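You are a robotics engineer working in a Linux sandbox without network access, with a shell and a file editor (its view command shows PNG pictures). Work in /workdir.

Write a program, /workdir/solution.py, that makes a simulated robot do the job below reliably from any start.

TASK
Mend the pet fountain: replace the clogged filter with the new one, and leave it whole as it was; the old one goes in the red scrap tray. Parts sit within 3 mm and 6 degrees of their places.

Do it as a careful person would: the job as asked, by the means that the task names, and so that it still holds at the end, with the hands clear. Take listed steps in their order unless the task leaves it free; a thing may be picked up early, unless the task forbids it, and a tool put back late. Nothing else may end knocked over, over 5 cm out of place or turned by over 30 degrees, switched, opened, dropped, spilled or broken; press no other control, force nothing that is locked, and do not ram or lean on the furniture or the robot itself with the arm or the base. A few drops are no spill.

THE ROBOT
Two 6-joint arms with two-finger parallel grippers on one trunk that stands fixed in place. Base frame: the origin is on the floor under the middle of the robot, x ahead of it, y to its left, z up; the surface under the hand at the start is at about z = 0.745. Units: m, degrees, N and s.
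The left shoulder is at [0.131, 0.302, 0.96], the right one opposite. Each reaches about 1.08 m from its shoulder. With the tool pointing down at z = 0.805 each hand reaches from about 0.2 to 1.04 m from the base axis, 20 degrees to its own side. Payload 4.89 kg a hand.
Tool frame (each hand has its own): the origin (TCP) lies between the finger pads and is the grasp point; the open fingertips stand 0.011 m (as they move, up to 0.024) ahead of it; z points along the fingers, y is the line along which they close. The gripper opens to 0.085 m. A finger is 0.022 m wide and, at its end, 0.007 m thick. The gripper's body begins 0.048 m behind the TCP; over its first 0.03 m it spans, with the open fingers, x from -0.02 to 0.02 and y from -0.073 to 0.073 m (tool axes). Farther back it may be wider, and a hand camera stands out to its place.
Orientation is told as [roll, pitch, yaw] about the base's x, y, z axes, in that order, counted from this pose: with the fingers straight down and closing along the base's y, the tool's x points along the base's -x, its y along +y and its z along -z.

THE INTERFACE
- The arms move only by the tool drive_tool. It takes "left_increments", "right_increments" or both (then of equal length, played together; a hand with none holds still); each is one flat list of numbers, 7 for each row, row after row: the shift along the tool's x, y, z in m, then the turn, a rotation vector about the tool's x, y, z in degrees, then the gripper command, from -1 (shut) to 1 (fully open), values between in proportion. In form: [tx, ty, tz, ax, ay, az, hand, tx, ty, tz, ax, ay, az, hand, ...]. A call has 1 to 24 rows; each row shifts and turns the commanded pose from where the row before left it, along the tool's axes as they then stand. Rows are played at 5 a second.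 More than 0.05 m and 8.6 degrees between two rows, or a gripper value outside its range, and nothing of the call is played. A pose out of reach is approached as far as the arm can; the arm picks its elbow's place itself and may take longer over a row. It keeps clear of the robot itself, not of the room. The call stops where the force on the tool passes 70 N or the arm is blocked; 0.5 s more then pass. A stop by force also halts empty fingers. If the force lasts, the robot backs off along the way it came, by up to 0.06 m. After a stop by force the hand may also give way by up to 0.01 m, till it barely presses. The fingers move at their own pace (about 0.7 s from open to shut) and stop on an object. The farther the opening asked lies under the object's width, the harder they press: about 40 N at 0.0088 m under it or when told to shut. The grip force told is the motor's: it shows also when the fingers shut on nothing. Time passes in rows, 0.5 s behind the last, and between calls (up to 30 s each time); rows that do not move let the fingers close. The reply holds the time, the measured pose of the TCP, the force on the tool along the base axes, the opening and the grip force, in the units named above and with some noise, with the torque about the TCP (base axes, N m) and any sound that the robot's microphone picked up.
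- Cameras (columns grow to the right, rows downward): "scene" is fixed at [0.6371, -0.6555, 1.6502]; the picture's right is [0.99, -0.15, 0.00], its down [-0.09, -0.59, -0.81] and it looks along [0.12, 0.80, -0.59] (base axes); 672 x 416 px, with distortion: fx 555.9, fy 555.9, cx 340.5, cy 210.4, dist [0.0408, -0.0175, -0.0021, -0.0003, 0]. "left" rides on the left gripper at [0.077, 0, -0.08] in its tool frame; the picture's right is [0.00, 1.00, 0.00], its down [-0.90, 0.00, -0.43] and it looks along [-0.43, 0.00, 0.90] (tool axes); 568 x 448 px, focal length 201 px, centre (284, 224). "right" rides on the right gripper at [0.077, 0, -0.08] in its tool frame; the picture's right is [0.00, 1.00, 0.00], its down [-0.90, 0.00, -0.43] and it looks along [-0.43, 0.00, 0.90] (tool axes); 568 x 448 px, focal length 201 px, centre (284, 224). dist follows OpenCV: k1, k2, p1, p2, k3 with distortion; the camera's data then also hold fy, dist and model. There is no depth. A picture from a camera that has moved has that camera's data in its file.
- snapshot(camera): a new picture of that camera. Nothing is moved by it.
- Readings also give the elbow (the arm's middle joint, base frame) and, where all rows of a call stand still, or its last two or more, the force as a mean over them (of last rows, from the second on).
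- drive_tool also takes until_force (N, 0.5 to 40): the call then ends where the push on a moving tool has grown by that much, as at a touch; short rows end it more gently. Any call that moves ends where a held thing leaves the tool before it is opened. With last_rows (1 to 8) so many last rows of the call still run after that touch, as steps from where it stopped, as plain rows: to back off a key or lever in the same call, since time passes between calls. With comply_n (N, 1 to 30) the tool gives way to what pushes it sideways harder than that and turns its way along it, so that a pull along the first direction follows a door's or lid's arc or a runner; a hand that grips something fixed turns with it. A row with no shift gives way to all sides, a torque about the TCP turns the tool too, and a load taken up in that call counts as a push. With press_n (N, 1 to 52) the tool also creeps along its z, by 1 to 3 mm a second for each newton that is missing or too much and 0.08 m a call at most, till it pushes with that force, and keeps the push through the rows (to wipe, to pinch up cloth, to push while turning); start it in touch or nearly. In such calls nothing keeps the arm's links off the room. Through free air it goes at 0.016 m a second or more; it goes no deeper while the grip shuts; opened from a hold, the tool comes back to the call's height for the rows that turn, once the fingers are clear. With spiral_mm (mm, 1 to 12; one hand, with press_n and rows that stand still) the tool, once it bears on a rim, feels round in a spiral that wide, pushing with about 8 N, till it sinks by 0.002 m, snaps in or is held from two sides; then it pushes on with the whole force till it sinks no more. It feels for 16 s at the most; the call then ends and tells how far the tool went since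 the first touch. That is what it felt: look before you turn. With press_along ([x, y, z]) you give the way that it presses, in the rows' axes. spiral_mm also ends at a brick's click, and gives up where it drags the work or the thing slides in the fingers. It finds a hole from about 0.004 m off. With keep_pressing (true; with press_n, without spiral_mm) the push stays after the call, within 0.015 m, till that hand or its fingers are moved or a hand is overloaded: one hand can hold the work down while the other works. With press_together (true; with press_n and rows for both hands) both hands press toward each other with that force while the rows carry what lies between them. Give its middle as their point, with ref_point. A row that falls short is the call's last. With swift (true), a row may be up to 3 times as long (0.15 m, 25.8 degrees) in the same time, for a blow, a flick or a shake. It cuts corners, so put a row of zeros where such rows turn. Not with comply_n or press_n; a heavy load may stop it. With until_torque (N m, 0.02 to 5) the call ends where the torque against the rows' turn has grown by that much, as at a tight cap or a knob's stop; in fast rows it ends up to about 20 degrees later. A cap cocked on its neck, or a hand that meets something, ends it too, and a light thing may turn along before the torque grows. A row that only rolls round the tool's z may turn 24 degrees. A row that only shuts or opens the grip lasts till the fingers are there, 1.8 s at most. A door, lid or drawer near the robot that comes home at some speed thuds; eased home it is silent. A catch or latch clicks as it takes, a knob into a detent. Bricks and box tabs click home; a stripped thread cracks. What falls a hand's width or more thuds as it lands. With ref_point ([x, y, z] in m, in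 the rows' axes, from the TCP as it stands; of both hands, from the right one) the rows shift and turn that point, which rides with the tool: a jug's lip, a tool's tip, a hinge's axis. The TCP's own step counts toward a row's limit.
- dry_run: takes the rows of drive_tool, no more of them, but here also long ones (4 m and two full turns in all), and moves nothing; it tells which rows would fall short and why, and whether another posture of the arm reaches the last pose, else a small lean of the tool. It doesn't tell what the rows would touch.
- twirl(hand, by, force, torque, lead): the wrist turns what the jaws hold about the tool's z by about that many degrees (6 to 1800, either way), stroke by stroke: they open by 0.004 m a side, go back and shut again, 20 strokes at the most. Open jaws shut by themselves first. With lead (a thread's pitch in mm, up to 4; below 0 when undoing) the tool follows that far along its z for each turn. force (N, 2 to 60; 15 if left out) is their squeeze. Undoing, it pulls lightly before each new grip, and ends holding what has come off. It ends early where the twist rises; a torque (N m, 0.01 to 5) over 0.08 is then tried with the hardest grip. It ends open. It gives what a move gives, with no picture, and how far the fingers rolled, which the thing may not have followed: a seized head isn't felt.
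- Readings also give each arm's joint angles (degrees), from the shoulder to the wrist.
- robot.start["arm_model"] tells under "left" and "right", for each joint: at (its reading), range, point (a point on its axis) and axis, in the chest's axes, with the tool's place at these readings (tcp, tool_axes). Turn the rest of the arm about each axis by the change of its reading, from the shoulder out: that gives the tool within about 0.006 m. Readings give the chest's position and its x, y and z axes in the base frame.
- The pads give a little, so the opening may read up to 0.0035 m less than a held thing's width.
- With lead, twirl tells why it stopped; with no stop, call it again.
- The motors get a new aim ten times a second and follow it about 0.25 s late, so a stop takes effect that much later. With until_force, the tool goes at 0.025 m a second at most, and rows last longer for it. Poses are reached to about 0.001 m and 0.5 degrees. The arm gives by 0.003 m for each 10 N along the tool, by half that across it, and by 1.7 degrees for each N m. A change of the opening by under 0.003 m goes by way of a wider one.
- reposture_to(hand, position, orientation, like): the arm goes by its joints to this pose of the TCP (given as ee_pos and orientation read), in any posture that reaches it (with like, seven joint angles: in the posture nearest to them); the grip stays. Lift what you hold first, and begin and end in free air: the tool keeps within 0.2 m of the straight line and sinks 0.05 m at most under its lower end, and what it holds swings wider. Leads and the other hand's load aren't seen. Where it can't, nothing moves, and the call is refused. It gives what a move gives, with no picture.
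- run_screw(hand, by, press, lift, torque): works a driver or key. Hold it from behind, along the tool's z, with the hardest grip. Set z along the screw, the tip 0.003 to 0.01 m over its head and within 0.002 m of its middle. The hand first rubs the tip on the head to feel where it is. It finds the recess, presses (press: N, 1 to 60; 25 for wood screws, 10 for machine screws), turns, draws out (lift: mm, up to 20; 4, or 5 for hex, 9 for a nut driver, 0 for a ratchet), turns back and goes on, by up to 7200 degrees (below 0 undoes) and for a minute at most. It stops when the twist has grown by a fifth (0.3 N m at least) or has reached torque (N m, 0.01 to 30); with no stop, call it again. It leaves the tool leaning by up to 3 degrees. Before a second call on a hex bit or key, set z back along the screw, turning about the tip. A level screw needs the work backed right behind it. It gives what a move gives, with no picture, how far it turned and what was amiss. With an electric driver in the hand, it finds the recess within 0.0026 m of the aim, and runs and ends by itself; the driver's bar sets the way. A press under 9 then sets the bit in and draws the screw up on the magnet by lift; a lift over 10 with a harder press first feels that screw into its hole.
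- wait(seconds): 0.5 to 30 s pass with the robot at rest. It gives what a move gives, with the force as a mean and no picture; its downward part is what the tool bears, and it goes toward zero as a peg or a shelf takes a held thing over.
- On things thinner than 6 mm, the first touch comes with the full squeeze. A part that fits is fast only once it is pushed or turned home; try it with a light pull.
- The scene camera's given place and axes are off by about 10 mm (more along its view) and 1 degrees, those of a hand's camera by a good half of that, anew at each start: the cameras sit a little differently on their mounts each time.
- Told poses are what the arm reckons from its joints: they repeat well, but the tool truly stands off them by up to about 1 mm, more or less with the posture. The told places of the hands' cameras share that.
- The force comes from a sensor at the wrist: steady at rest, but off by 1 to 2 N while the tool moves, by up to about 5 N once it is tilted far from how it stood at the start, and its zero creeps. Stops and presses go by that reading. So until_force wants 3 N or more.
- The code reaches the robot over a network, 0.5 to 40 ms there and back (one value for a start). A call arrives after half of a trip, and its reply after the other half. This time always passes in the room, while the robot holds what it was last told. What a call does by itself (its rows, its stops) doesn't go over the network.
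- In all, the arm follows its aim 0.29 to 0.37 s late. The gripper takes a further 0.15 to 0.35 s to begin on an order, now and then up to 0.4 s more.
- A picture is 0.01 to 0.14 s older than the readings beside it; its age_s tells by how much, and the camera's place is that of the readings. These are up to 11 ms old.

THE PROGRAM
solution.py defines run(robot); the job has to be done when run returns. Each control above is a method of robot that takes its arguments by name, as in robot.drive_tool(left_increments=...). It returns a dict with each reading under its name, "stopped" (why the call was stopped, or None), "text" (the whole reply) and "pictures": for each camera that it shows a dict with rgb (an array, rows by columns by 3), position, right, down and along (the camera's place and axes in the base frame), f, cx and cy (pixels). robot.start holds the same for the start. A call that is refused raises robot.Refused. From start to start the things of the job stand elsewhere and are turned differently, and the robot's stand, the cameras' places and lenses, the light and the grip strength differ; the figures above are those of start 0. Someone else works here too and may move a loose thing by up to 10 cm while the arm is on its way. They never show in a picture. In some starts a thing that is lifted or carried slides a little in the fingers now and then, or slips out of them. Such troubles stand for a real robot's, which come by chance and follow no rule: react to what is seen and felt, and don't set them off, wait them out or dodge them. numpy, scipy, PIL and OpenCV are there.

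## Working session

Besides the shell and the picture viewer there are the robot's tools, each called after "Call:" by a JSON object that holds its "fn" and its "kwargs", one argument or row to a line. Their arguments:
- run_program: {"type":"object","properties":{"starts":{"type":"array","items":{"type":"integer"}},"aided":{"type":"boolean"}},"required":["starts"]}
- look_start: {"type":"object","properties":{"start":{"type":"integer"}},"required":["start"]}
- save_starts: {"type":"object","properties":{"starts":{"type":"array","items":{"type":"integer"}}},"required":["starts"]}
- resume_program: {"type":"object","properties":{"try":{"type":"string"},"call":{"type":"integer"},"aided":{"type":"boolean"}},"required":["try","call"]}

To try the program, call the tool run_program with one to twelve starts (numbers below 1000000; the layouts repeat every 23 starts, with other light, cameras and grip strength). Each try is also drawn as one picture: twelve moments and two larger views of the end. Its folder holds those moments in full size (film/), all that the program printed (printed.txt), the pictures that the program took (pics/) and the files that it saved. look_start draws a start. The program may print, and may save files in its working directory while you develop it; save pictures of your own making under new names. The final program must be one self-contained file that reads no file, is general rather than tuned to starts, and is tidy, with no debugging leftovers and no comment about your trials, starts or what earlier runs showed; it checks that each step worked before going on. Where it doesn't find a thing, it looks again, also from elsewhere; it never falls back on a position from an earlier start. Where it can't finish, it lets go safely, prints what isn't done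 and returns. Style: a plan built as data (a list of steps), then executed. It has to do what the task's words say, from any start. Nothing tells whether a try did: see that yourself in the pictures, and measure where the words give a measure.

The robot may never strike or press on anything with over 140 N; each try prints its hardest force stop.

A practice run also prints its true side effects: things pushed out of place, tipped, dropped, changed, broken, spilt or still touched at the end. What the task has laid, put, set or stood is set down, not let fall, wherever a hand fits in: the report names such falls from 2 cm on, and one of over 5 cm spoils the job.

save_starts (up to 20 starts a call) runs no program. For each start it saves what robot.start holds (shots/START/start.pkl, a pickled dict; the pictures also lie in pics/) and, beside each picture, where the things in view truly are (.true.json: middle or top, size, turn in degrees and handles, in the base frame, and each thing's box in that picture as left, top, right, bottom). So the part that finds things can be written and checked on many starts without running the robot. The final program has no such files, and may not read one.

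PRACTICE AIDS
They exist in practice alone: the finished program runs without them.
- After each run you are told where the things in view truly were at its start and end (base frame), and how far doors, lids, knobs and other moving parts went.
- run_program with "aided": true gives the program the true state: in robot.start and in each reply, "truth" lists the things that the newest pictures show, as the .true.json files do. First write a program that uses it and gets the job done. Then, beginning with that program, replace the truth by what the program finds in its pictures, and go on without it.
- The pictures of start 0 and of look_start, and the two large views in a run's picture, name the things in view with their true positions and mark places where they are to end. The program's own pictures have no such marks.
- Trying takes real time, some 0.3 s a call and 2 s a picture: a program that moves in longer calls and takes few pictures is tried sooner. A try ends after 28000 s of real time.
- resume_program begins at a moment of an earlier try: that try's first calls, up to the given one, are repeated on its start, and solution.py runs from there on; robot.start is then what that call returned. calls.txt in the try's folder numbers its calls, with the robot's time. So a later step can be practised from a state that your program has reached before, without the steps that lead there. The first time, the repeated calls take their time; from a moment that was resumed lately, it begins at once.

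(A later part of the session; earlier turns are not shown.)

```bash
cd /workdir && cat src/a_head.py src/f_room.py
```

```text
"""Replace the clogged filter of the pet fountain.

The left hand does the repair and sees with its own camera, which it first calibrates on the
fountain. The right hand slides the leaflet stand out of the left arm's way and back again.
Lengths are in metres and angles in degrees. The place of a round part is the middle of its foot.
"""
from contextlib import suppress
from copy import copy
from dataclasses import dataclass
from functools import cache

import cv2
import numpy as np
from scipy.optimize import least_squares, minimize
from scipy.spatial.transform import Rotation

UP = np.array([0.0, 0.0, 1.0])
FLAT = np.array([1.0, 1.0, 0.0])
TABLE_Z, BOARD_Z, TRAY_FLOOR_Z = 0.745, 0.755, 0.759
WIDEST = 0.085
CAMERA = np.array([0.077, 0.0, -0.08])


class Trouble(Exception):
    """The job can't be finished."""


class Setback(Exception):
    """A step went wrong in a way that another try may mend."""


# ---------------------------------------------------------------- geometry

def heading(angle):
    angle = np.radians(angle)
    return np.stack([np.cos(angle), np.sin(angle), 0.0 * angle], -1)


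def bearing(vector):
    return float(np.degrees(np.arctan2(vector[1], vector[0])))


def apart(a, b):
    """The distance of two places as seen from above."""
    return np.linalg.norm((np.asarray(a) - b)[..., :2], axis=-1)


def at_height(place, z):
    return place * FLAT + z * UP


def turned(vector):
    """The matrix of a rotation vector in radians."""
    return Rotation.from_rotvec(vector).as_matrix()


def climb(worth, start, steps):
    """The nearest peak of a function, and its height."""
    simplex = np.vstack([start, start + np.diag(steps)])
    result = minimize(lambda x: -worth(x), start, method="Nelder-Mead", options={"initial_simplex": simplex})
    return result.x, -float(result.fun)


def posture(roll, pitch, yaw):
    """The tool's axes, as columns, for an orientation as the robot tells it."""
    turn = Rotation.from_euler("xyz", [roll, pitch, yaw], degrees=True)
    return turn.as_matrix() @ np.diag([-1.0, 1.0, -1.0])


def leaning(azimuth, tilt):
    """Fingers down and tilted toward an azimuth, with the camera on the upper side."""
    return posture(0, tilt, azimuth - 180)


def fingertip(opening):
    """How far the fingertips stand ahead of the TCP; their links swing forward as they shut."""
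    return np.sqrt(0.0571 ** 2 - (opening / 2 - 0.0049) ** 2) - 0.032


@cache
def gripper_blocks(opening):
    """The corners of convex blocks that cover the gripper, in the tool's frame."""
    y, z = opening / 2, fingertip(opening)
    pad = [(y, z), (y + 0.007, z), (y + 0.011, z - 0.04), (y, z - 0.04)]
    outer = [(y + 0.004, z - 0.038), (y + 0.016, z - 0.038), (y + 0.032, z - 0.05),
             (y + 0.032, z - 0.062), (0.05, -0.08), (0.02, -0.08)]
    inner = [(y + 0.001, z - 0.042), (y + 0.014, z - 0.042), (y + 0.014, z - 0.05),
             (0.022, -0.08), (0.006, -0.08)]
    palm = [(0.0, -0.052), (0.03, -0.052), (0.03, -0.08), (0.0, -0.08)]
    return [np.array([(front * x, side * b, c) for b, c in corners for front in (1, -1)])
            for x, corners in ((0.011, pad), (0.0135, outer), (0.0195, inner), (0.021, palm))
            for side in (1, -1)]


# ---------------------------------------------------------------- grips, and room for them

TILT = 30       # lets the post pass the palm, and puts the camera straight over a held part
HOVER = 0.11
HIGH_Z, CLEAR_Z = 1.2, 0.915


def hanging(part):
    """How far below a part something may hang: the cage may cling to the disc."""
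    return CAGE.height if part is DISC else 0.0


def part_grip(part, foot, azimuth, tilt=TILT):
    """The left tool's pose for holding a part that stands there."""
    tip, sin, cos = fingertip(part.waist - 0.002), np.sin(np.radians(tilt)), np.cos(np.radians(tilt))
    back, up = tip * sin - np.copysign(0.011 * cos - 0.002, sin), part.bite + tip * cos + 0.011 * abs(sin)
    return foot - back * heading(azimuth) + up * UP, leaning(azimuth, tilt)


def lowest(tcp, axes, opening):
    """The height of the gripper's lowest corner."""
    return tcp[2] + (np.vstack(gripper_blocks(opening)) @ axes[2]).min()


def fallen_grips(part, seen, shift):
    """Grips with a level closing line on a part that lies anyhow: pose, width, tilt, the part's lean, and doubt."""
    middle, axis = seen.middle(part), np.array(seen.axis)
    for azimuth in bearing(axis) + np.arange(0, 360, 10):
        skew = abs(axis @ heading(azimuth + 90))
        lean = np.degrees(np.arctan2(-axis @ heading(azimuth), axis[2])) if skew < 0.2 else None
        for tilt in range(-45, 71, 5):
            axes = leaning(azimuth, tilt)
            if part is DISC:
                if skew > 0.05 or abs(tilt - lean) > 32:
                    continue
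                width, point, doubt = part.waist, middle + 0.009 * axis, skew
            elif skew < 0.2:
                width, point, doubt = part.waist, middle, skew
            elif skew > 0.97 and part is not DOME:
                width, point, doubt = part.height, middle - (part.radius - 0.012) * axes[:, 2], 0
            else:       # the part will turn as the fingers shut
                width, point, doubt = round(part.depth(skew) + part.depth(-skew), 3), middle, 1 + skew
            tcp = point + shift - (fingertip(width) - 0.007) * axes[:, 2]
            short = middle[2] - part.depth(axis[2]) + 0.002 - lowest(tcp, axes, width)
            if short < 0.008:
                yield (tcp + max(short, 0) * UP, axes), width, tilt, lean, doubt


def leaflet_grip(leaflet, back=0.0):
    """The right tool's pose for holding the leaflet's near edge, or so far short of that."""
    low, far, _, high = leaflet.at(LEAFLET[0])
    along, rising = (far - low) / np.linalg.norm(far - low), (high - low) / np.linalg.norm(high - low)
    sin, cos = np.sin(np.radians(33)), np.cos(np.radians(33))
    x, z = -sin * along - cos * rising, cos * along - sin * rising
    return low + 0.12 * rising + 0.026 * along - (0.024 + back) * z, np.stack([x, np.cross(z, x), z], 1)


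def usual_azimuth(place):
    """The azimuth toward which the left hand leans most easily at a place."""
    return bearing(place - SHOULDERS["left"]) + 35


def camera_pose(target, turn, tilt, distance, right=0.0, up=0.0):
    """The left tool's pose for seeing a target so far to the right and up in the picture."""
    axes = leaning(usual_azimuth(target) + turn, tilt)
    sight_line = axes @ (np.array([-0.43, right, 0.9]) + up * np.array([0.9, 0, 0.43]))
    return target - distance * sight_line - axes @ CAMERA, axes


def outside(*gaps):
    """The distance from a body, given those from its sides."""
    return np.linalg.norm(np.maximum(gaps, 0), axis=0)


@cache
def gripper_skin(opening):
    """Points all over the gripper, in the tool's frame."""
    points = [np.linspace(block[:, None], block, 4)[:2].reshape(-1, 3) for block in gripper_blocks(opening)]
    return np.unique(np.vstack(points), axis=0)


class Table:
    """What is known of the things on the table."""

    def __init__(self, board, depth, leaflet, bowl, tray):
        self.board, self.depth, self.leaflet, self.bowl, self.tray = board, depth, leaflet, bowl, tray
        self.loose = {}         # the parts that are off the post, with their places
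        self.released = {}      # where parts were let go, with the hand's azimuth then
        self.overviews = []

    def seat(self, part):
        return self.bowl + part.seat * UP

    def off_board(self, places):
        """How far places are beyond the board's edge; below zero on the board."""
        return (np.abs(self.board.local(places)) - BOARD[0][2])[..., :2].max(-1)

    def ground(self, place):
        return at_height(place, BOARD_Z if self.off_board(place) < 0 else TABLE_Z)

    def in_bowl(self, place):
        return apart(place, self.bowl) < BOWL.radius and DISC in self.loose

    def in_tray(self, place):
        return (np.abs(self.tray.local(place)) < [0.05, 0.04, 0.045]).all()

    def place_of(self, part):
        return self.loose.get(part, self.seat(part))

    def seated(self, part, place):
        return apart(place, self.bowl) < 0.004 and -0.007 < place[2] - self.seat(part)[2] < 0.005

    def raised(self, place):
        """Whether a place is as high over the ground as the cage's top."""
        return abs(place[2] - self.ground(place)[2] - CAGE.height) < 0.005

    def cage_covered(self):
        return DISC in self.loose and self.raised(self.loose[DISC])

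    def note(self, part, seen):
        """Record where a part is seen, with its height put right if it is near a known one."""
        if self.seated(part, seen):
            self.loose.pop(part, None)
            if part is DISC and seen[2] > self.seat(part)[2] - 0.0022:      # without the cage it sits lower
                self.loose.pop(CAGE, None)
            return at_height(seen, self.seat(part)[2])
        ground = self.ground(seen)
        if part is DISC and self.raised(seen):
            self.loose[CAGE], seen = ground, ground + CAGE.height * UP
        self.loose[part] = ground if abs(ground[2] - seen[2]) < 0.004 and not self.in_bowl(seen) else seen
        return self.loose[part]

    def gaps(self, points, part=None, over_post=False):
        """How far each point is from everything but the ground and this part."""
        x, y, z = self.leaflet.local(points).T
        face = 0.5 * z - 0.866 * (y + 0.097)
        gaps = [outside(np.abs(x) - 0.21, np.maximum(face, outside(z - 0.265, y - 0.096)))]
        x, y, z = self.board.local(points).T
        gaps += [outside(-0.25 - x, self.depth - y), outside(-0.31 - x, self.depth + 0.03 - y)]
        gaps.append(np.where(points[:, 2] < BOARD_Z + 0.0005, np.maximum(self.off_board(points), 0), 1))
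        radius, z = apart(points, self.bowl), points[:, 2] - BOARD_Z
        gaps.append(outside(np.abs(radius - 0.083) - 0.004, z - BOWL.height))
        if not over_post:
            gaps += [outside(radius - 0.008, z - POST_HEIGHT - 0.005), outside(radius - 0.024, z - OLD_FILTER.seat)]
            gaps += [outside(radius - other.waist / 2, z - other.seat - other.height)
                     for other in (*FILTERS, CAGE, DOME, SPOUT) if other not in self.loose and other is not part]
        gaps += [outside(apart(points, place) - other.radius, points[:, 2] - place[2] - other.height)
                 for other, place in self.loose.items() if other is not part]
        if part is not OLD_FILTER:
            gaps.append(outside(*(np.abs(self.tray.local(points)) - TRAY[0][2]).T))
        return np.min(gaps, 0)

    def room(self, side, tcp, axes, skin, part=None):
        """The least gap that an arm leaves, with more weight for its gripper; below zero if out of reach."""
        centres, radii, spare = arm_shape(side, tcp, axes)
        over_post = part is not None and apart(tcp, self.bowl) < 0.02
        gaps = self.gaps(np.vstack([centres, tcp + skin @ axes.T]), part, over_post)
        arm = np.minimum(gaps[:len(radii)], centres[:, 2] - BOARD_Z) - radii
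        return min(arm.min(), 2.5 * gaps[len(radii):].min(initial=1), 4 * spare)

    def roomiest(self, poses):
        """The first of these poses of the open left hand that has ample room, else the best, or None."""
        rooms = [min(0.02, *(self.room("left", at_height(tcp, z), axes, gripper_skin(WIDEST))
                             for z in (tcp[2], max(tcp[2], CLEAR_Z)))) for tcp, axes in poses]
        return poses[int(np.argmax(rooms))] if max(rooms) > 0.005 else None

    def way(self, start, end, low):
        """Poses that take the left hand over everything, at least so high; None if there is no room."""
        def room(way):
            poses = [pose for leg in zip([start] + way, way + [end]) for pose in way_between(*leg, 8)]
            rooms = [self.room("left", *pose, gripper_skin(WIDEST)) if pose[0][2] > low - 0.001
                     else 4 * arm_shape("left", *pose)[2] for pose in poses[:-1]]
            return min(*rooms, 0.015)

        def at_least(z):
            return [(at_height(tcp, max(tcp[2], z)), axes) for tcp, axes in (start, end)]

        def level(z):
            return [(at_height(tcp, z), axes) for tcp, axes in (start, end)]

        ways = [at_least(z) for z in (low, 1.05, HIGH_Z)] + [level(z) for z in (1.1, 1.0, low)]
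        for z in (low + 0.03, 1.1):
            turns = [drawn_in(*start, z), drawn_in(*end, z)]
            ways += [[first, *turns, last] for first, last in (at_least(low), level(low))]
        best = next((way for way in ways if room(way) >= 0.015), None) or max(ways, key=room)
        return best + [end] if room(best) > -0.015 else None

    def grip_room(self, part, feet, *lean):
        """The room that the left arm has with the part at all these places."""
        skin = gripper_skin(part.waist + 0.022)
        return min(self.room("left", *part_grip(part, foot, *lean), skin, part) for foot in feet)

    def best_lean(self, part, feet, tilts=(TILT,)):
        """The most room that the left arm can have with the part at all these places, and its lean."""
        usual, options = usual_azimuth(feet[0]), []
        for tilt in tilts:
            for azimuth in usual + np.r_[-21:15:3, 15:150:10]:
                room = self.grip_room(part, feet, azimuth, tilt)
                oddness = abs(azimuth - usual) + 4 * abs(tilt - TILT)
                options.append((min(room, 0.03) - oddness * 3e-5, room, azimuth, tilt))
        return max(options)[1:]

    def grip_lean(self, part, foot, tilt=TILT):
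        """The room and azimuth for gripping a part at a place and for lifting it."""
        feet = np.linspace(foot, at_height(foot, max(foot[2] + HOVER, CARRY_Z + hanging(part))), 3)
        best = self.best_lean(part, feet, [tilt])[:2]
        if part in self.released:       # if it is taken as it was let go, it goes back turned as it was
            place, azimuth = self.released[part]
            room = self.grip_room(part, feet, azimuth, tilt)
            if apart(place, foot) < 0.01 and room > 0.6 * min(best[0], 0.03):
                return room, azimuth
        return best

    def top(self, views):
        """A grid of places, and how far each is inside the table's top as these views show it."""
        grid = self.board.at(square(np.zeros(3), 0.7, 0.01))
        wood = sum((view.sample(woodness(view.rgb), grid) - 0.5) * view.sees(grid) for view in views)
        regions = cv2.connectedComponents(np.uint8((wood > 0) | (self.off_board(grid) < 0.02)), connectivity=4)[1]
        firm = regions == regions[len(grid) // 2, len(grid) // 2]
        return grid, 0.01 * cv2.distanceTransform(np.uint8(firm), cv2.DIST_L2, 5)

    def corners(self, view):
        """The corners of the table's top, as far as they are known with this view."""
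        grid, inland = self.top(self.overviews + [view])
        places = grid[inland > 0]
        return places[cv2.convexHull(np.float32(places[:, :2]), returnPoints=False)[:, 0]]

    def free_spot(self, part, righting=False):
        """A level place for a part, on the board's near half or on the table round that."""
        grid, inland = self.top(self.overviews)
        off_board, base = self.off_board(grid), min(part.radius, 0.035)
        level = (off_board < -base - 0.008) | (off_board > part.radius + 0.02)
        near = (self.board.local(grid)[..., 0] < 0) & (apart(grid, self.bowl) > BOWL.radius)
        fit = level & near & (inland > base + 0.025)
        spots = at_height(grid[fit], BOARD_Z + 0.002)
        gaps = self.gaps(spots, part) - part.radius
        if part is not DISC and DISC not in self.loose:        # keep the best spot for the widest part
            gaps = np.minimum(gaps, apart(spots, self.free_spot(DISC)) - DISC.radius - part.radius + 0.005)
        worth = np.minimum(gaps, 0.05) + 0.15 * np.minimum(inland[fit] - part.radius, 0.08)
        if righting and part is DISC:       # it may lean on a part that it hides
            worth += 0.5 * np.minimum(apart(spots, self.loose[DISC]), 0.2)
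        worth -= 0.1 * apart(spots, TURNING_PLACE) if righting else 0.03 * apart(spots, self.bowl)
        options = []
        for index in np.argsort(-worth):
            spot = self.ground(spots[index])
            if gaps[index] > 0.004 and all(apart(spot, other) > 0.02 for _, other in options):
                room, azimuth = self.grip_lean(part, spot)
                if room > 0.02 and azimuth < usual_azimuth(spot) + 60:
                    return spot
                options.append((min(room, 0.02), spot))
        if not options:
            raise Trouble(f"there is no room to set the {part.name} down")
        return max(options, key=lambda option: option[0])[1]

    def righting(self, part, seen):
        """Poses for gripping a fallen part and for setting it down as upright as can be, and its width."""
        def room(pose, width):
            skin = gripper_skin(width + 0.016)
            return min(self.room("left", pose[0] + rise * UP, pose[1], skin, part) for rise in (0, 0.05, 0.16))

        def set_down(grip, width, tilt, rise):
            hold = grip[1].T @ (seen.middle(part) - grip[0])
            poses = [(spot + part.depth(rise) * UP - axes @ hold, axes)
                     for axes in (leaning(usual_azimuth(spot) + turn, tilt) for turn in range(-15, 320, 15))]
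            short = max(spot[2] + 0.002 - lowest(*poses[0], width), 0)
            poses = [(tcp + short * UP, axes) for tcp, axes in poses]
            pose = max(poses, key=lambda pose: min(room(pose, width), 0.015))
            return pose if short < 0.012 and room(pose, width) > 0.004 else None

        spot, middle, shifts = self.free_spot(part, righting=True), seen.middle(part), [0.0]
        if self.in_bowl(middle):        # the hand fits in only near the post, and not deep
            higher = (part.height / 2 - 0.001) * round(seen.axis[2]) ** 2
            shifts.append(0.006 * unit(FLAT * (self.bowl - middle)) + higher * UP)
        steepest = np.degrees(np.arctan2(part.radius, part.height / 2)) - 6
        options = []
        for pose, width, tilt, lean, doubt in (grip for shift in shifts for grip in fallen_grips(part, seen, shift)):
            if (spare := min(room(pose, width), 0.015)) <= 0:
                continue
            outcomes = [(8, tilt, seen.axis[2])]        # a rank, the hand's last tilt and the rise of the part's axis
            if lean is not None:
                outcomes += [(rank, tilt + (side * goal - lean + 180) % 360 - 180, np.cos(np.radians(goal)))
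                             for rank, goal in enumerate((0, 20, 40, steepest, 90)) for side in (1, -1)
                             if goal < max(abs(lean) - 10, 1)]
            for rank, final, rise in outcomes:
                cost = rank + 4 * doubt - 100 * spare + ((tilt - 15) ** 2 + (final - 15) ** 2) / 5000
                options.append((cost, pose, width, final, rise))
        tried = set()
        for _, pose, width, final, rise in sorted(options, key=lambda option: option[0]):
            if -45 <= final <= 81 and (key := (round(final / 3), rise)) not in tried:
                tried.add(key)
                if down := set_down(pose, width, final, rise):
                    return pose, down, width
        raise Trouble(f"the hand can't get at the {part.name}")

    def way_to_tray(self):
        """The places of the clogged filter from over the post to the tray's floor."""
        along = self.tray.axes()[:, 0]
        goal = self.tray.place - 0.02 * along * np.sign(along @ (self.tray.place - self.bowl))
        return [at_height(self.bowl + 0.42 * (goal - self.bowl), CARRY_Z),
                at_height(goal, TRAY_FLOOR_Z + 0.04), at_height(goal, TRAY_FLOOR_Z)]

    def scrap_lean(self):
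        """The room and lean for taking the clogged filter from its seat to the tray."""
        return self.best_lean(OLD_FILTER, [self.seat(OLD_FILTER)] + self.way_to_tray(), range(TILT, 46, 3))

    def leaflet_siding(self):
        """Where the leaflet leaves the left arm its way to the tray, within the right arm's reach."""
        def worth(leaflet):
            trial = Table(self.board, self.depth, leaflet, self.bowl, self.tray)
            return min(trial.scrap_lean()[0], trial.room("right", *leaflet_grip(leaflet), np.empty((0, 3))), 0.03)

        places = [self.board.at([along, self.depth - 0.135, 0]) for along in (0.05, 0.1, 0.125, 0.15, 0.17)]
        return max((Frame(place, self.board.yaw) for place in places), key=worth)
```

```bash
cd /workdir && cat src/g_job.py
```

```text
# ---------------------------------------------------------------- the job

RIGHT_REST = np.array([0.42, -0.42, 1.05])
# Places of the hand, and its azimuth, for a first look at the table.
LOOKOUTS = [((0.55, 0.12), 45), ((0.5, 0.35), 50), ((0.55, -0.05), 30)]
# Places of the hand over the board, in its frame, and its azimuth from the board's.
BOARD_OVERLOOK, LEAFLET_OVERLOOK = (-0.2, 0.1, 20), (-0.33, 0.3, 5)
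# Azimuth from the usual one, tilt, distance, and where the target is in the picture.
CALIBRATION_SHOTS = [(0, 30, 0.4, 0, 0.3), (0, 50, 0.27, 0, 0), (0, 30, 0.2, 0, 0), (0, 10, 0.24, 0, 0),
                     (40, 25, 0.22, 0.1, 0), (70, 0, 0.24, 0.4, 0.1), (145, -20, 0.24, 0.3, 0),
                     (145, -8, 0.25, 0.1, -0.1)]
INSPECTION_SHOTS = [(0, 25, 0.19), (0, 10, 0.16, 0.7, -0.1), (0, 35, 0.16, 0, 0.55), (0, 10, 0.16, -0.7, -0.1)]
# Places on and round the board, in its frame, at which to look for a part.
STATIONS = [(-0.28, -0.03), (-0.08, 0.0), (-0.22, 0.22), (-0.42, -0.08), (0.08, 0.0), (-0.15, -0.12)]


class Mender:
    def __init__(self, robot):
        self.robot = robot
        self.left, self.right = Arm(robot, "left"), Arm(robot, "right")
        self.mount, self.balance = np.zeros(6), 1.0
        self.table = self.leaflet_home = self.disc_turn = None
        self.part = None                # the part that the left hand took last,
        self.hold = np.zeros(3)         # its foot in the tool's frame,
        self.tilt = TILT                # and the hand's tilt that keeps it level
        self.unseen = []                # parts that haven't been seen to stand since they were touched

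    # ------------------------------------------------------------ looking

    def snapshot(self):
        picture = self.robot.snapshot(camera="left")["pictures"]["left"]
        return View(picture, self.left.measured(), self.left.reading("width"), self.mount, self.balance)

    def look(self):
        """A view without the leaflet, which shows drawings of the parts, and without a held part."""
        view = self.snapshot()
        if self.left.holding:
            self.check_hold(view)
            view.hide(self.part.hull(self.held_foot(), 0.001))
        view.hide(self.table.leaflet.at(np.vstack(LEAFLET)))
        return view

    def held_foot(self):
        tcp, axes = self.left.measured()
        return tcp + axes @ self.hold

    def check_hold(self, view):
        """See where the held part is now; it may slide in the fingers."""
        seen = sight(view, self.part, self.held_foot(), 0.015, 0.002)
        if seen:
            tcp, axes = self.left.measured()
            self.hold = axes.T @ (seen.place - tcp)
        return seen

    def spot_bowl(self, view):
        """Follow the bowl; returns whether it was seen."""
        seen = sight(view, BOWL, self.table.bowl, 0.01, 0.0005) or sight(view, BOWL, self.table.bowl, 0.13, 0.0005)
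        if seen:
            self.table.bowl = at_height(seen.place, self.table.bowl[2])
        return bool(seen)

    def overlook(self, along, back, turn):
        """A view of the board and the leaflet from above."""
        board = self.table.board
        self.travel(at_height(board.at([along, back, 0]), HIGH_Z), leaning(board.yaw + turn, 32))
        return self.snapshot()

    def spot_leaflet(self):
        for overlook in (LEAFLET_OVERLOOK, BOARD_OVERLOOK):
            view = self.overlook(*overlook)
            leaflet = find_leaflet([view], self.table.board)
            if leaflet:
                view.hide(leaflet.at(np.vstack(LEAFLET)))
                self.table.leaflet = leaflet
                self.table.overviews.append(view)
                return leaflet
        raise Setback("the leaflet isn't to be seen")

    def peer(self, target, turn, tilt, distance, *aside):
        """A view of a target from about that side and distance, or None if the arm has no room."""
        pose = self.table.roomiest([camera_pose(target, turn + more, tilt, distance * farther, *aside)
                                    for farther in (1, 1.25, 1.5) for more in (0, 20, 40, 60)])
        if pose and self.way_to(*pose):
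            self.travel(*pose)
            return self.look()

    def inspect(self, part, middle):
        """How a part lies near a place, seen from several sides; None if it isn't there."""
        shots = INSPECTION_SHOTS[:1] if part is DISC else INSPECTION_SHOTS
        views = [view for shot in shots if (view := self.peer(middle, *shot))]
        if len(views) < min(len(shots), 2):
            return None
        seen = fit_tilted_disc(views[0], middle, 0.03) if part is DISC else fit_fallen(views, part, middle)
        enough = 0.5 if part not in FILTERS else 0.3 if self.table.in_bowl(seen.place) else 0.4
        return seen if seen.quality > enough else None

    def scan(self, view, part, middle):
        """The part if it is in its seat or round the middle of a view, else None."""
        table = self.table
        seen = sight(view, part, table.seat(part), 0.01, 0.003)
        if seen and seen.tilt() < 3 and table.seated(part, seen.place):
            return seen
        regions = [(middle, 0.25), (table.seat(DISC), 0.09)]
        if part is DISC:
            regions.append((middle + CAGE.height * UP, 0.25))
        standing = [seen for region in regions if (seen := sight(view, part, *region, 0.006))]
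        guesses = sorted(standing, key=lambda seen: seen.quality)[-1:]
        for seen in guesses:
            ground = table.ground(seen.place)
            grounded = abs(seen.place[2] - ground[2]) < 0.007 and not table.in_bowl(ground)
            if part in FILTERS and grounded and seen.quality > 0.7:
                return Sighting(ground, seen.quality)
        if part in (*FILTERS, CAGE):        # their colours are easily mistaken
            for other in set(PARTS) - {part}:
                view.hide(other.hull(table.place_of(other), 0.01 if other is DISC else 0.002))
        for guess in guesses + fallen_guesses(view, part, middle):
            if guess.quality > 0.25 and (seen := self.inspect(part, guess.middle(part))):
                return seen
        return None

    def search(self, part):
        """Look for a part over its last place, then from one station after another."""
        table = self.table
        places = [table.board.at([along, back, 0.01]) for along, back in STATIONS]
        if part in self.unseen:
            places.insert(0, table.ground(table.place_of(part)))
        for place in places:
            if view := self.peer(place, 0, TILT, 0.36):
                self.spot_bowl(view)
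                view.free *= view.mask(table.corners(view))
                if seen := self.scan(view, part, place):
                    return seen
        raise Trouble(f"the {part.name} isn't to be found")

    def locate(self, part, tilt=TILT):
        """Hover over a part till it is seen at rest; returns its place and the hand's azimuth."""
        table = self.table
        for _ in range(8):
            guess, seen = table.place_of(part), None
            room, azimuth = table.grip_lean(part, guess, tilt)
            if room > 0:
                self.left.opening = min(part.waist + 0.022, WIDEST)
                self.travel(*part_grip(part, guess + HOVER * UP, azimuth, tilt))
                view = self.look()
                if part not in table.loose:
                    self.spot_bowl(view)
                expected = table.place_of(part)
                seen = sight(view, part, expected, 0.02, 0.004) or sight(view, part, expected, 0.13, 0.004)
            if not seen:
                self.unseen = [part]
                self.recover()
            elif apart(foot := table.note(part, seen.place), guess) < 0.004:
                return foot, azimuth
        raise Setback(f"the {part.name} isn't at rest in a place with room for the hand")

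    # ------------------------------------------------------------ moving

    def way_to(self, place, axes, low=CLEAR_Z):
        """The poses by which the left hand gets to this one, or None."""
        arm = self.left
        if apart(arm.place, place) < 0.015 and np.abs(arm.axes - axes).max() < 0.1:
            return [(place, axes)]
        return self.table.way((arm.place, arm.axes), (place, axes), low)

    def travel(self, place, axes, low=CLEAR_Z):
        """Take the left hand to a pose, over all that is on the way and at least so high."""
        arm, way = self.left, self.way_to(place, axes, low)
        if not way:
            raise Setback("the left arm has no way to go")
        for pose in way:
            if np.linalg.norm(pose[0] - arm.place) > 0.003 or np.abs(pose[1] - arm.axes).max() > 0.02:
                arm.go(*pose)

    def carry(self, foot, azimuth=None, step=0.03, **guards):
        """Move the held part, level, to a place; returns whether a touch ended the move."""
        if azimuth is None:
            return self.left.go(foot - self.left.axes @ self.hold, None, step, **guards)
        axes = leaning(azimuth, self.tilt)
        return self.left.go(foot - axes @ self.hold, axes, step, **guards)

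    def bring(self, place, azimuth):
        """Take the lifted part to a place, still higher than the post."""
        axes = leaning(azimuth, self.tilt)
        tcp = at_height(place, CARRY_Z + hanging(self.part)) - axes @ self.hold
        self.travel(tcp, axes, tcp[2] - 0.003)

    def lift(self):
        self.carry(at_height(self.left.place + self.left.axes @ self.hold, CARRY_Z + hanging(self.part)), step=0.015)

    def descend(self, part, place, axes):
        """Put the open fingers round a part."""
        if self.left.go(place, axes, step=0.005, until_force=6):
            self.left.go(self.left.place + 0.05 * UP)
            self.unseen = [part]
            raise Setback(f"the fingers met something by the {part.name}")

    def grasp(self, part, foot, width):
        """Shut the fingers and check that they stop at the part's width."""
        arm = self.left
        tcp, axes = arm.measured()
        self.unseen = [part, CAGE] if part is DISC else [part]
        if abs(arm.open_to(width - 0.009) - width + 0.001) > 0.004 or arm.reading("finger_force") < 10:
            arm.open_to(width + 0.02)
            raise Setback(f"the fingers didn't shut on the {part.name}")
        self.part, self.hold, arm.holding = part, axes.T @ (foot - tcp) * [1, 0, 1], True
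        self.tilt = lean_of(tcp, axes)[1]
        self.table.loose[part] = foot

    def pick(self, part, tilt=TILT):
        """Grip a part wherever it stands and lift it over the post's height."""
        table, arm = self.table, self.left
        if not arm.holding:
            foot, azimuth = self.locate(part, tilt)
            for height in (0.045, 0.0):
                pose = part_grip(part, foot + height * UP, azimuth, tilt)
                arm.go(*pose) if height else self.descend(part, *pose)
                seen = sight(self.look(), part, foot, 0.015, 0.003)
                if not seen or apart(seen.place, foot) > 0.004:
                    raise Setback(f"the {part.name} has moved")
                foot = table.note(part, seen.place)
            self.grasp(part, foot, part.waist)
        self.lift()

    def lower(self, part):
        """Bring the held part down on a free spot; returns where it touched."""
        spot = self.table.free_spot(part)
        self.bring(spot, self.table.grip_lean(part, spot, self.tilt)[1])
        self.look()
        self.carry(spot + (hanging(part) + 0.05) * UP, step=0.02)
        if not self.carry(spot - 0.012 * UP, step=0.005, until_force=3):
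            raise Setback(f"the {part.name} met no ground")
        return self.table.note(part, self.held_foot())

    def let_go(self, part):
        """Open, rise, and see that the part stands."""
        foot = self.table.note(part, self.held_foot())
        self.table.released[part] = foot, lean_of(*self.left.measured())[0]
        self.left.open_to(part.waist + 0.02)
        self.left.go(self.left.place + 0.08 * UP, step=0.02)
        seen = sight(self.look(), part, foot, 0.02, 0.004)
        if not seen or seen.tilt() > 4:
            raise Setback(f"the {part.name} doesn't stand where it was put")
        self.table.note(part, seen.place)
        self.unseen = []

    def push_home(self, part):
        """Push the held part down, feeling for the post if it sticks twice; returns whether it came home."""
        arm, seat = self.left, self.table.seat(part)[2]
        forces = (15, 15, 15, 22, 22, 22) if part is SPOUT else (8,) * 6
        for feeling, force in zip((False, False, True, False, True, False), forces):
            if feeling:
                arm.play([np.zeros(6)] * 2, press_n=force, spiral_mm=4, press_along=(-arm.axes[2]).tolist())
            else:
                arm.go(arm.place - (self.held_foot()[2] - seat + 0.011) * UP, step=0.005, until_force=force)
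            if "snap" in arm.reply.get("heard", "") if part is SPOUT else self.held_foot()[2] < seat + 0.01:
                return True
        return False

    def turn_disc_back(self):
        """Turn the held disc in its seat till its holes are where they were, if the arm has room for that."""
        if seen := self.check_hold(self.snapshot()):
            pitch = 360 / HOLE_COUNT
            turn = (self.disc_turn - seen.turn + pitch / 2) % pitch - pitch / 2
            azimuth, feet = lean_of(*self.left.measured())[0] + turn, [seen.place, seen.place + HOVER * UP]
            if abs(turn) > 2 and self.table.grip_room(DISC, feet, azimuth, self.tilt) > 0.015:
                self.carry(seen.place, azimuth)

    def slide_on(self, part):
        """Slide the held part down the post to its seat."""
        table, arm, over = self.table, self.left, CARRY_Z + hanging(part)
        azimuth = table.grip_lean(part, table.seat(part))[1]
        asides = [(part.radius + 0.05) * heading(azimuth + side) for side in (0, 40, -40)]
        for aside in asides if part is DISC else [0] + asides:      # from over the post the disc hides the bowl
            self.bring(table.bowl - aside, azimuth)
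            if self.spot_bowl(self.look()):
                break
        else:
            raise Setback("the bowl isn't to be seen")
        for _ in range(5):
            error = at_height(table.bowl, over) - self.held_foot()
            arm.go(arm.place + error, step=0.03)
            if np.linalg.norm(error[:2]) < 0.001:
                break
            view = self.look()
            if part is not DISC:
                self.spot_bowl(view)
        if not self.push_home(part):
            self.carry(at_height(self.held_foot(), over + part.height))
            self.lower(part)
            arm.open_to(part.waist + 0.02)
            raise Setback(f"the {part.name} didn't slide down the post")
        if part is DISC:
            self.turn_disc_back()
        self.let_go(part)
        if part in table.loose:
            raise Setback(f"the {part.name} isn't in its seat")

    def move_out(self, part, seen):
        """Grip a part as it lies and set it down in the open, as upright as can be; returns its axis then."""
        arm = self.left
        self.table.loose[part] = seen.middle(part) - part.height / 2 * UP
        grip, (tcp, axes), width = self.table.righting(part, seen)
        arm.opening = width + 0.016
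        self.travel(grip[0] + 0.06 * UP, grip[1])
        self.descend(part, *grip)
        self.grasp(part, self.table.loose[part], width)
        try:
            self.travel(tcp + (hanging(part) + 0.03) * UP, axes, CLEAR_Z + 0.01 + 2 * hanging(part))
            arm.go(tcp - 0.004 * UP, step=0.004, until_force=3)
        except Setback:
            if not arm.holding:
                raise
            self.lower(part)
        self.table.loose[part] = self.table.ground(self.held_foot())
        arm.open_to(width + 0.025)
        arm.go(arm.place + 0.08 * UP, step=0.02)
        return axes @ grip[1].T @ seen.axis

    def stand_up(self, part):
        """Find a part that may have fallen or been moved, and see to it that it stands with room round it."""
        table, expected = self.table, np.zeros(3)
        for _ in range(6):
            seen = self.search(part)
            if abs(seen.axis[2]) < 0.3 and expected @ seen.axis < -0.5:
                seen = seen.reversed(part)
            if part is OLD_FILTER and table.in_tray(seen.middle(part)):
                table.loose[part] = seen.middle(part)
                return
            if seen.tilt() < (3 if part is DISC else 8):
                place = table.note(part, seen.place)
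                firm = place[2] == table.ground(place)[2] or part is DISC and table.cage_covered()
                if part not in table.loose or firm and table.grip_lean(part, place)[0] > 0.002:
                    return
            expected = self.move_out(part, seen)
        raise Trouble(f"the {part.name} won't stand")

    def recover(self):
        """Look after the parts that left the hand unseen."""
        table = self.table
        if self.unseen and not self.left.holding:
            if self.part is self.unseen[0] and self.left.slipped:
                table.loose[self.part], self.left.slipped = table.ground(self.held_foot()), False
            for part in list(self.unseen):
                hidden = table.cage_covered() or DISC not in table.loose and CAGE not in table.loose
                if part is not CAGE or not hidden:
                    self.stand_up(part)
            self.unseen = []

    def slide_leaflet(self, goal):
        """Take the leaflet by its near edge with the right hand and slide it along the table."""
        table, arm = self.table, self.right
        start = self.spot_leaflet()
        arm.opening = 0.05
        tcp, axes = leaflet_grip(start, 0.08)
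        arm.go(tcp + 0.05 * UP, axes)
        try:
            arm.go(tcp, axes)
            if apart(start.place, self.spot_leaflet().place) > 0.01:
                raise Setback("the leaflet has moved")
            if arm.go(*leaflet_grip(start), step=0.005, until_force=6) or not 0.001 < arm.open_to(0) < 0.01:
                raise Setback("the fingers missed the leaflet's edge")
            arm.holding, self.leaflet_home = True, self.leaflet_home or start
            for share in (1 / 3, 2 / 3, 1):
                if arm.go(*leaflet_grip(start.toward(goal, share)), step=0.005, turn=2, until_force=20):
                    raise Setback("the leaflet caught on something")
        finally:
            arm.open_to(0.05)
            arm.go(arm.place - 0.08 * arm.axes[:, 2], step=0.02)
            arm.go(arm.place + 0.05 * UP)
            arm.go(RIGHT_REST, posture(0, 0, 0))
        now = self.spot_leaflet()
        if apart(now.place, goal.place) > 0.025 or abs(now.yaw - goal.yaw) > 8:
            raise Setback("the leaflet didn't follow the hand")

    # ------------------------------------------------------------ the steps

    def first_look(self):
        """Find the things on the table roughly, with the camera as it is told."""
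        self.right.go(RIGHT_REST)
        self.left.go(at_height(self.left.place, HIGH_Z))
        for place, azimuth in LOOKOUTS:
            self.left.go(np.array([*place, HIGH_Z]), leaning(azimuth, 35))
            view = self.snapshot()
            board = find_board([view])
            leaflet = board and find_leaflet([view], board)
            if not leaflet:
                continue
            balance = grey_balance(view, board)
            view.rgb *= balance
            self.balance = self.balance * balance
            view.hide(leaflet.at(np.vstack(LEAFLET)))
            bowl, tray = find_fountain(view, board), find_tray([view], board)
            if bowl is not None and tray:
                return Table(board, table_depth([view], board), leaflet, bowl, tray)
        raise Trouble("the fountain, its board, the tray and the leaflet aren't all to be found")

    def survey(self):
        self.table = table = self.first_look()
        views = [view for shot in CALIBRATION_SHOTS if (view := self.peer(table.bowl + 0.085 * UP, *shot))]
        calibration = fit_mount(views, table.bowl)
        if calibration is None:
            raise Setback("the camera couldn't be calibrated")
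        self.mount, disc, self.disc_turn = calibration
        table.bowl = disc - DISC.seat * UP
        views = [self.overlook(*BOARD_OVERLOOK), self.overlook(*LEAFLET_OVERLOOK)]
        table.board = find_board(views) or table.board
        table.leaflet = find_leaflet(views, table.board) or table.leaflet
        for view in views:
            view.hide(table.leaflet.at(np.vstack(LEAFLET)))
        table.tray = find_tray(views, table.board) or table.tray
        table.depth, table.overviews = table_depth(views, table.board), views

    def clear_way(self):
        if self.leaflet_home or self.table.scrap_lean()[0] < 0.02:
            self.slide_leaflet(self.table.leaflet_siding())

    def take_off(self, part):
        if self.left.holding or part not in self.table.loose:
            self.pick(part)
            self.lower(part)
            self.let_go(part)

    def scrap(self, part):
        table = self.table
        if not self.left.holding and table.in_tray(table.place_of(part)):
            return
        self.pick(part, table.scrap_lean()[2])
        self.bring(table.way_to_tray()[0], table.best_lean(part, table.way_to_tray()[:1], [self.tilt])[1])
        table.tray = find_tray([self.look()], table.board) or table.tray
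        half_way, over, floor = table.way_to_tray()
        room, azimuth, _ = table.best_lean(part, [half_way, over, floor], [self.tilt])
        if room <= 0:
            raise Trouble("the arm can't get to the tray")
        self.carry(over, azimuth)
        tray = find_tray([self.look()], table.board)
        if not tray or apart(tray.place, table.tray.place) > 0.016:
            raise Setback("the tray has moved")
        if not self.carry(floor - 0.01 * UP, step=0.004, until_force=3) or self.held_foot()[2] > floor[2] + 0.006:
            raise Setback(f"the {part.name} didn't reach the tray's floor")
        foot = table.note(part, self.held_foot())
        self.left.open_to(part.waist + 0.01)
        self.left.go(self.left.place - 0.05 * self.left.axes[:, 2] + 0.02 * UP, step=0.015)
        seen = sight(self.look(), part, foot, 0.03, 0.003)
        self.carry(half_way + 0.02 * UP)
        if not (seen and table.in_tray(seen.place)):
            raise Setback(f"the {part.name} isn't seen in the tray")
        self.unseen = []

    def fit(self, part):
        if part is DISC:
            self.fit_cage()
        if part in self.table.loose or part is SPOUT:      # it counts as home only once it was heard to snap
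            self.pick(part)
            self.slide_on(part)

    def fit_cage(self):
        """The cage may stand under the disc; if it clings to that, both go on together."""
        table = self.table
        if CAGE not in table.loose:
            return
        if self.part is DISC and self.left.holding or table.cage_covered() or DISC not in table.loose:
            self.pick(DISC)
            if table.raised(self.lower(DISC)):
                self.lift()
                self.slide_on(DISC)
            else:
                self.let_go(DISC)
        if DISC in table.loose:
            self.fit(CAGE)
        if CAGE in table.loose:
            self.unseen = [CAGE]
            raise Setback("the cage isn't under the disc")

    def put_leaflet_back(self):
        if self.leaflet_home:
            self.slide_leaflet(self.leaflet_home)
            self.leaflet_home = None
        else:
            self.overlook(*BOARD_OVERLOOK)

    def withdraw(self):
        """Set down what is held, put the leaflet back if it has room, and clear the hands."""
        table, arm = self.table, self.left
        with suppress(Trouble, Setback):
            if arm.holding:
                self.lift()
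                self.lower(self.part)
        if arm.holding:
            arm.go(at_height(arm.place, TABLE_Z), step=0.005, until_force=3)
            arm.open_to(arm.opening + 0.03)
        arm.go(at_height(arm.place, max(arm.place[2], CLEAR_Z)))
        if self.leaflet_home and all(table.off_board(place) < 0 for place in table.loose.values()):
            self.put_leaflet_back()


PLAN = [
    ("survey the table and calibrate the camera", Mender.survey),
    ("slide the leaflet out of the arm's way", Mender.clear_way),
    ("find the new filter", Mender.stand_up, NEW_FILTER),
    ("take off the spout", Mender.take_off, SPOUT),
    ("take off the dome", Mender.take_off, DOME),
    ("take off the disc", Mender.take_off, DISC),
    ("take off the cage", Mender.take_off, CAGE),
    ("lay the clogged filter in the scrap tray", Mender.scrap, OLD_FILTER),
    ("fit the new filter", Mender.fit, NEW_FILTER),
    ("fit the cage", Mender.fit_cage),
    ("fit the disc", Mender.fit, DISC),
    ("fit the dome", Mender.fit, DOME),
    ("push the spout home", Mender.fit, SPOUT),
    ("put the leaflet back", Mender.put_leaflet_back),
]
TRIES = 6


def carry_out(mender, words, action, *arguments):
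    """Do one step; after a setback, first look after what may have fallen, then do it again."""
    for _ in range(TRIES):
        try:
            mender.recover()
            return action(mender, *arguments)
        except Setback as setback:
            print(f"Again: {words}, as {setback}.")
    raise Trouble(f"{TRIES} tries have failed")


def run(robot):
    mender = Mender(robot)
    for number, step in enumerate(PLAN):
        try:
            carry_out(mender, *step)
        except Exception as trouble:
            print(f"Stopped, as {trouble}. Not done: " + "; ".join(words for words, *_ in PLAN[number:]) + ".")
            try:
                mender.withdraw()
            except (Trouble, Setback, robot.Refused) as trouble:
                print(f"Couldn't tidy up, as {trouble}.")
            return
    print("The fountain is whole, with the new filter; the clogged one lies in the scrap tray.")
```

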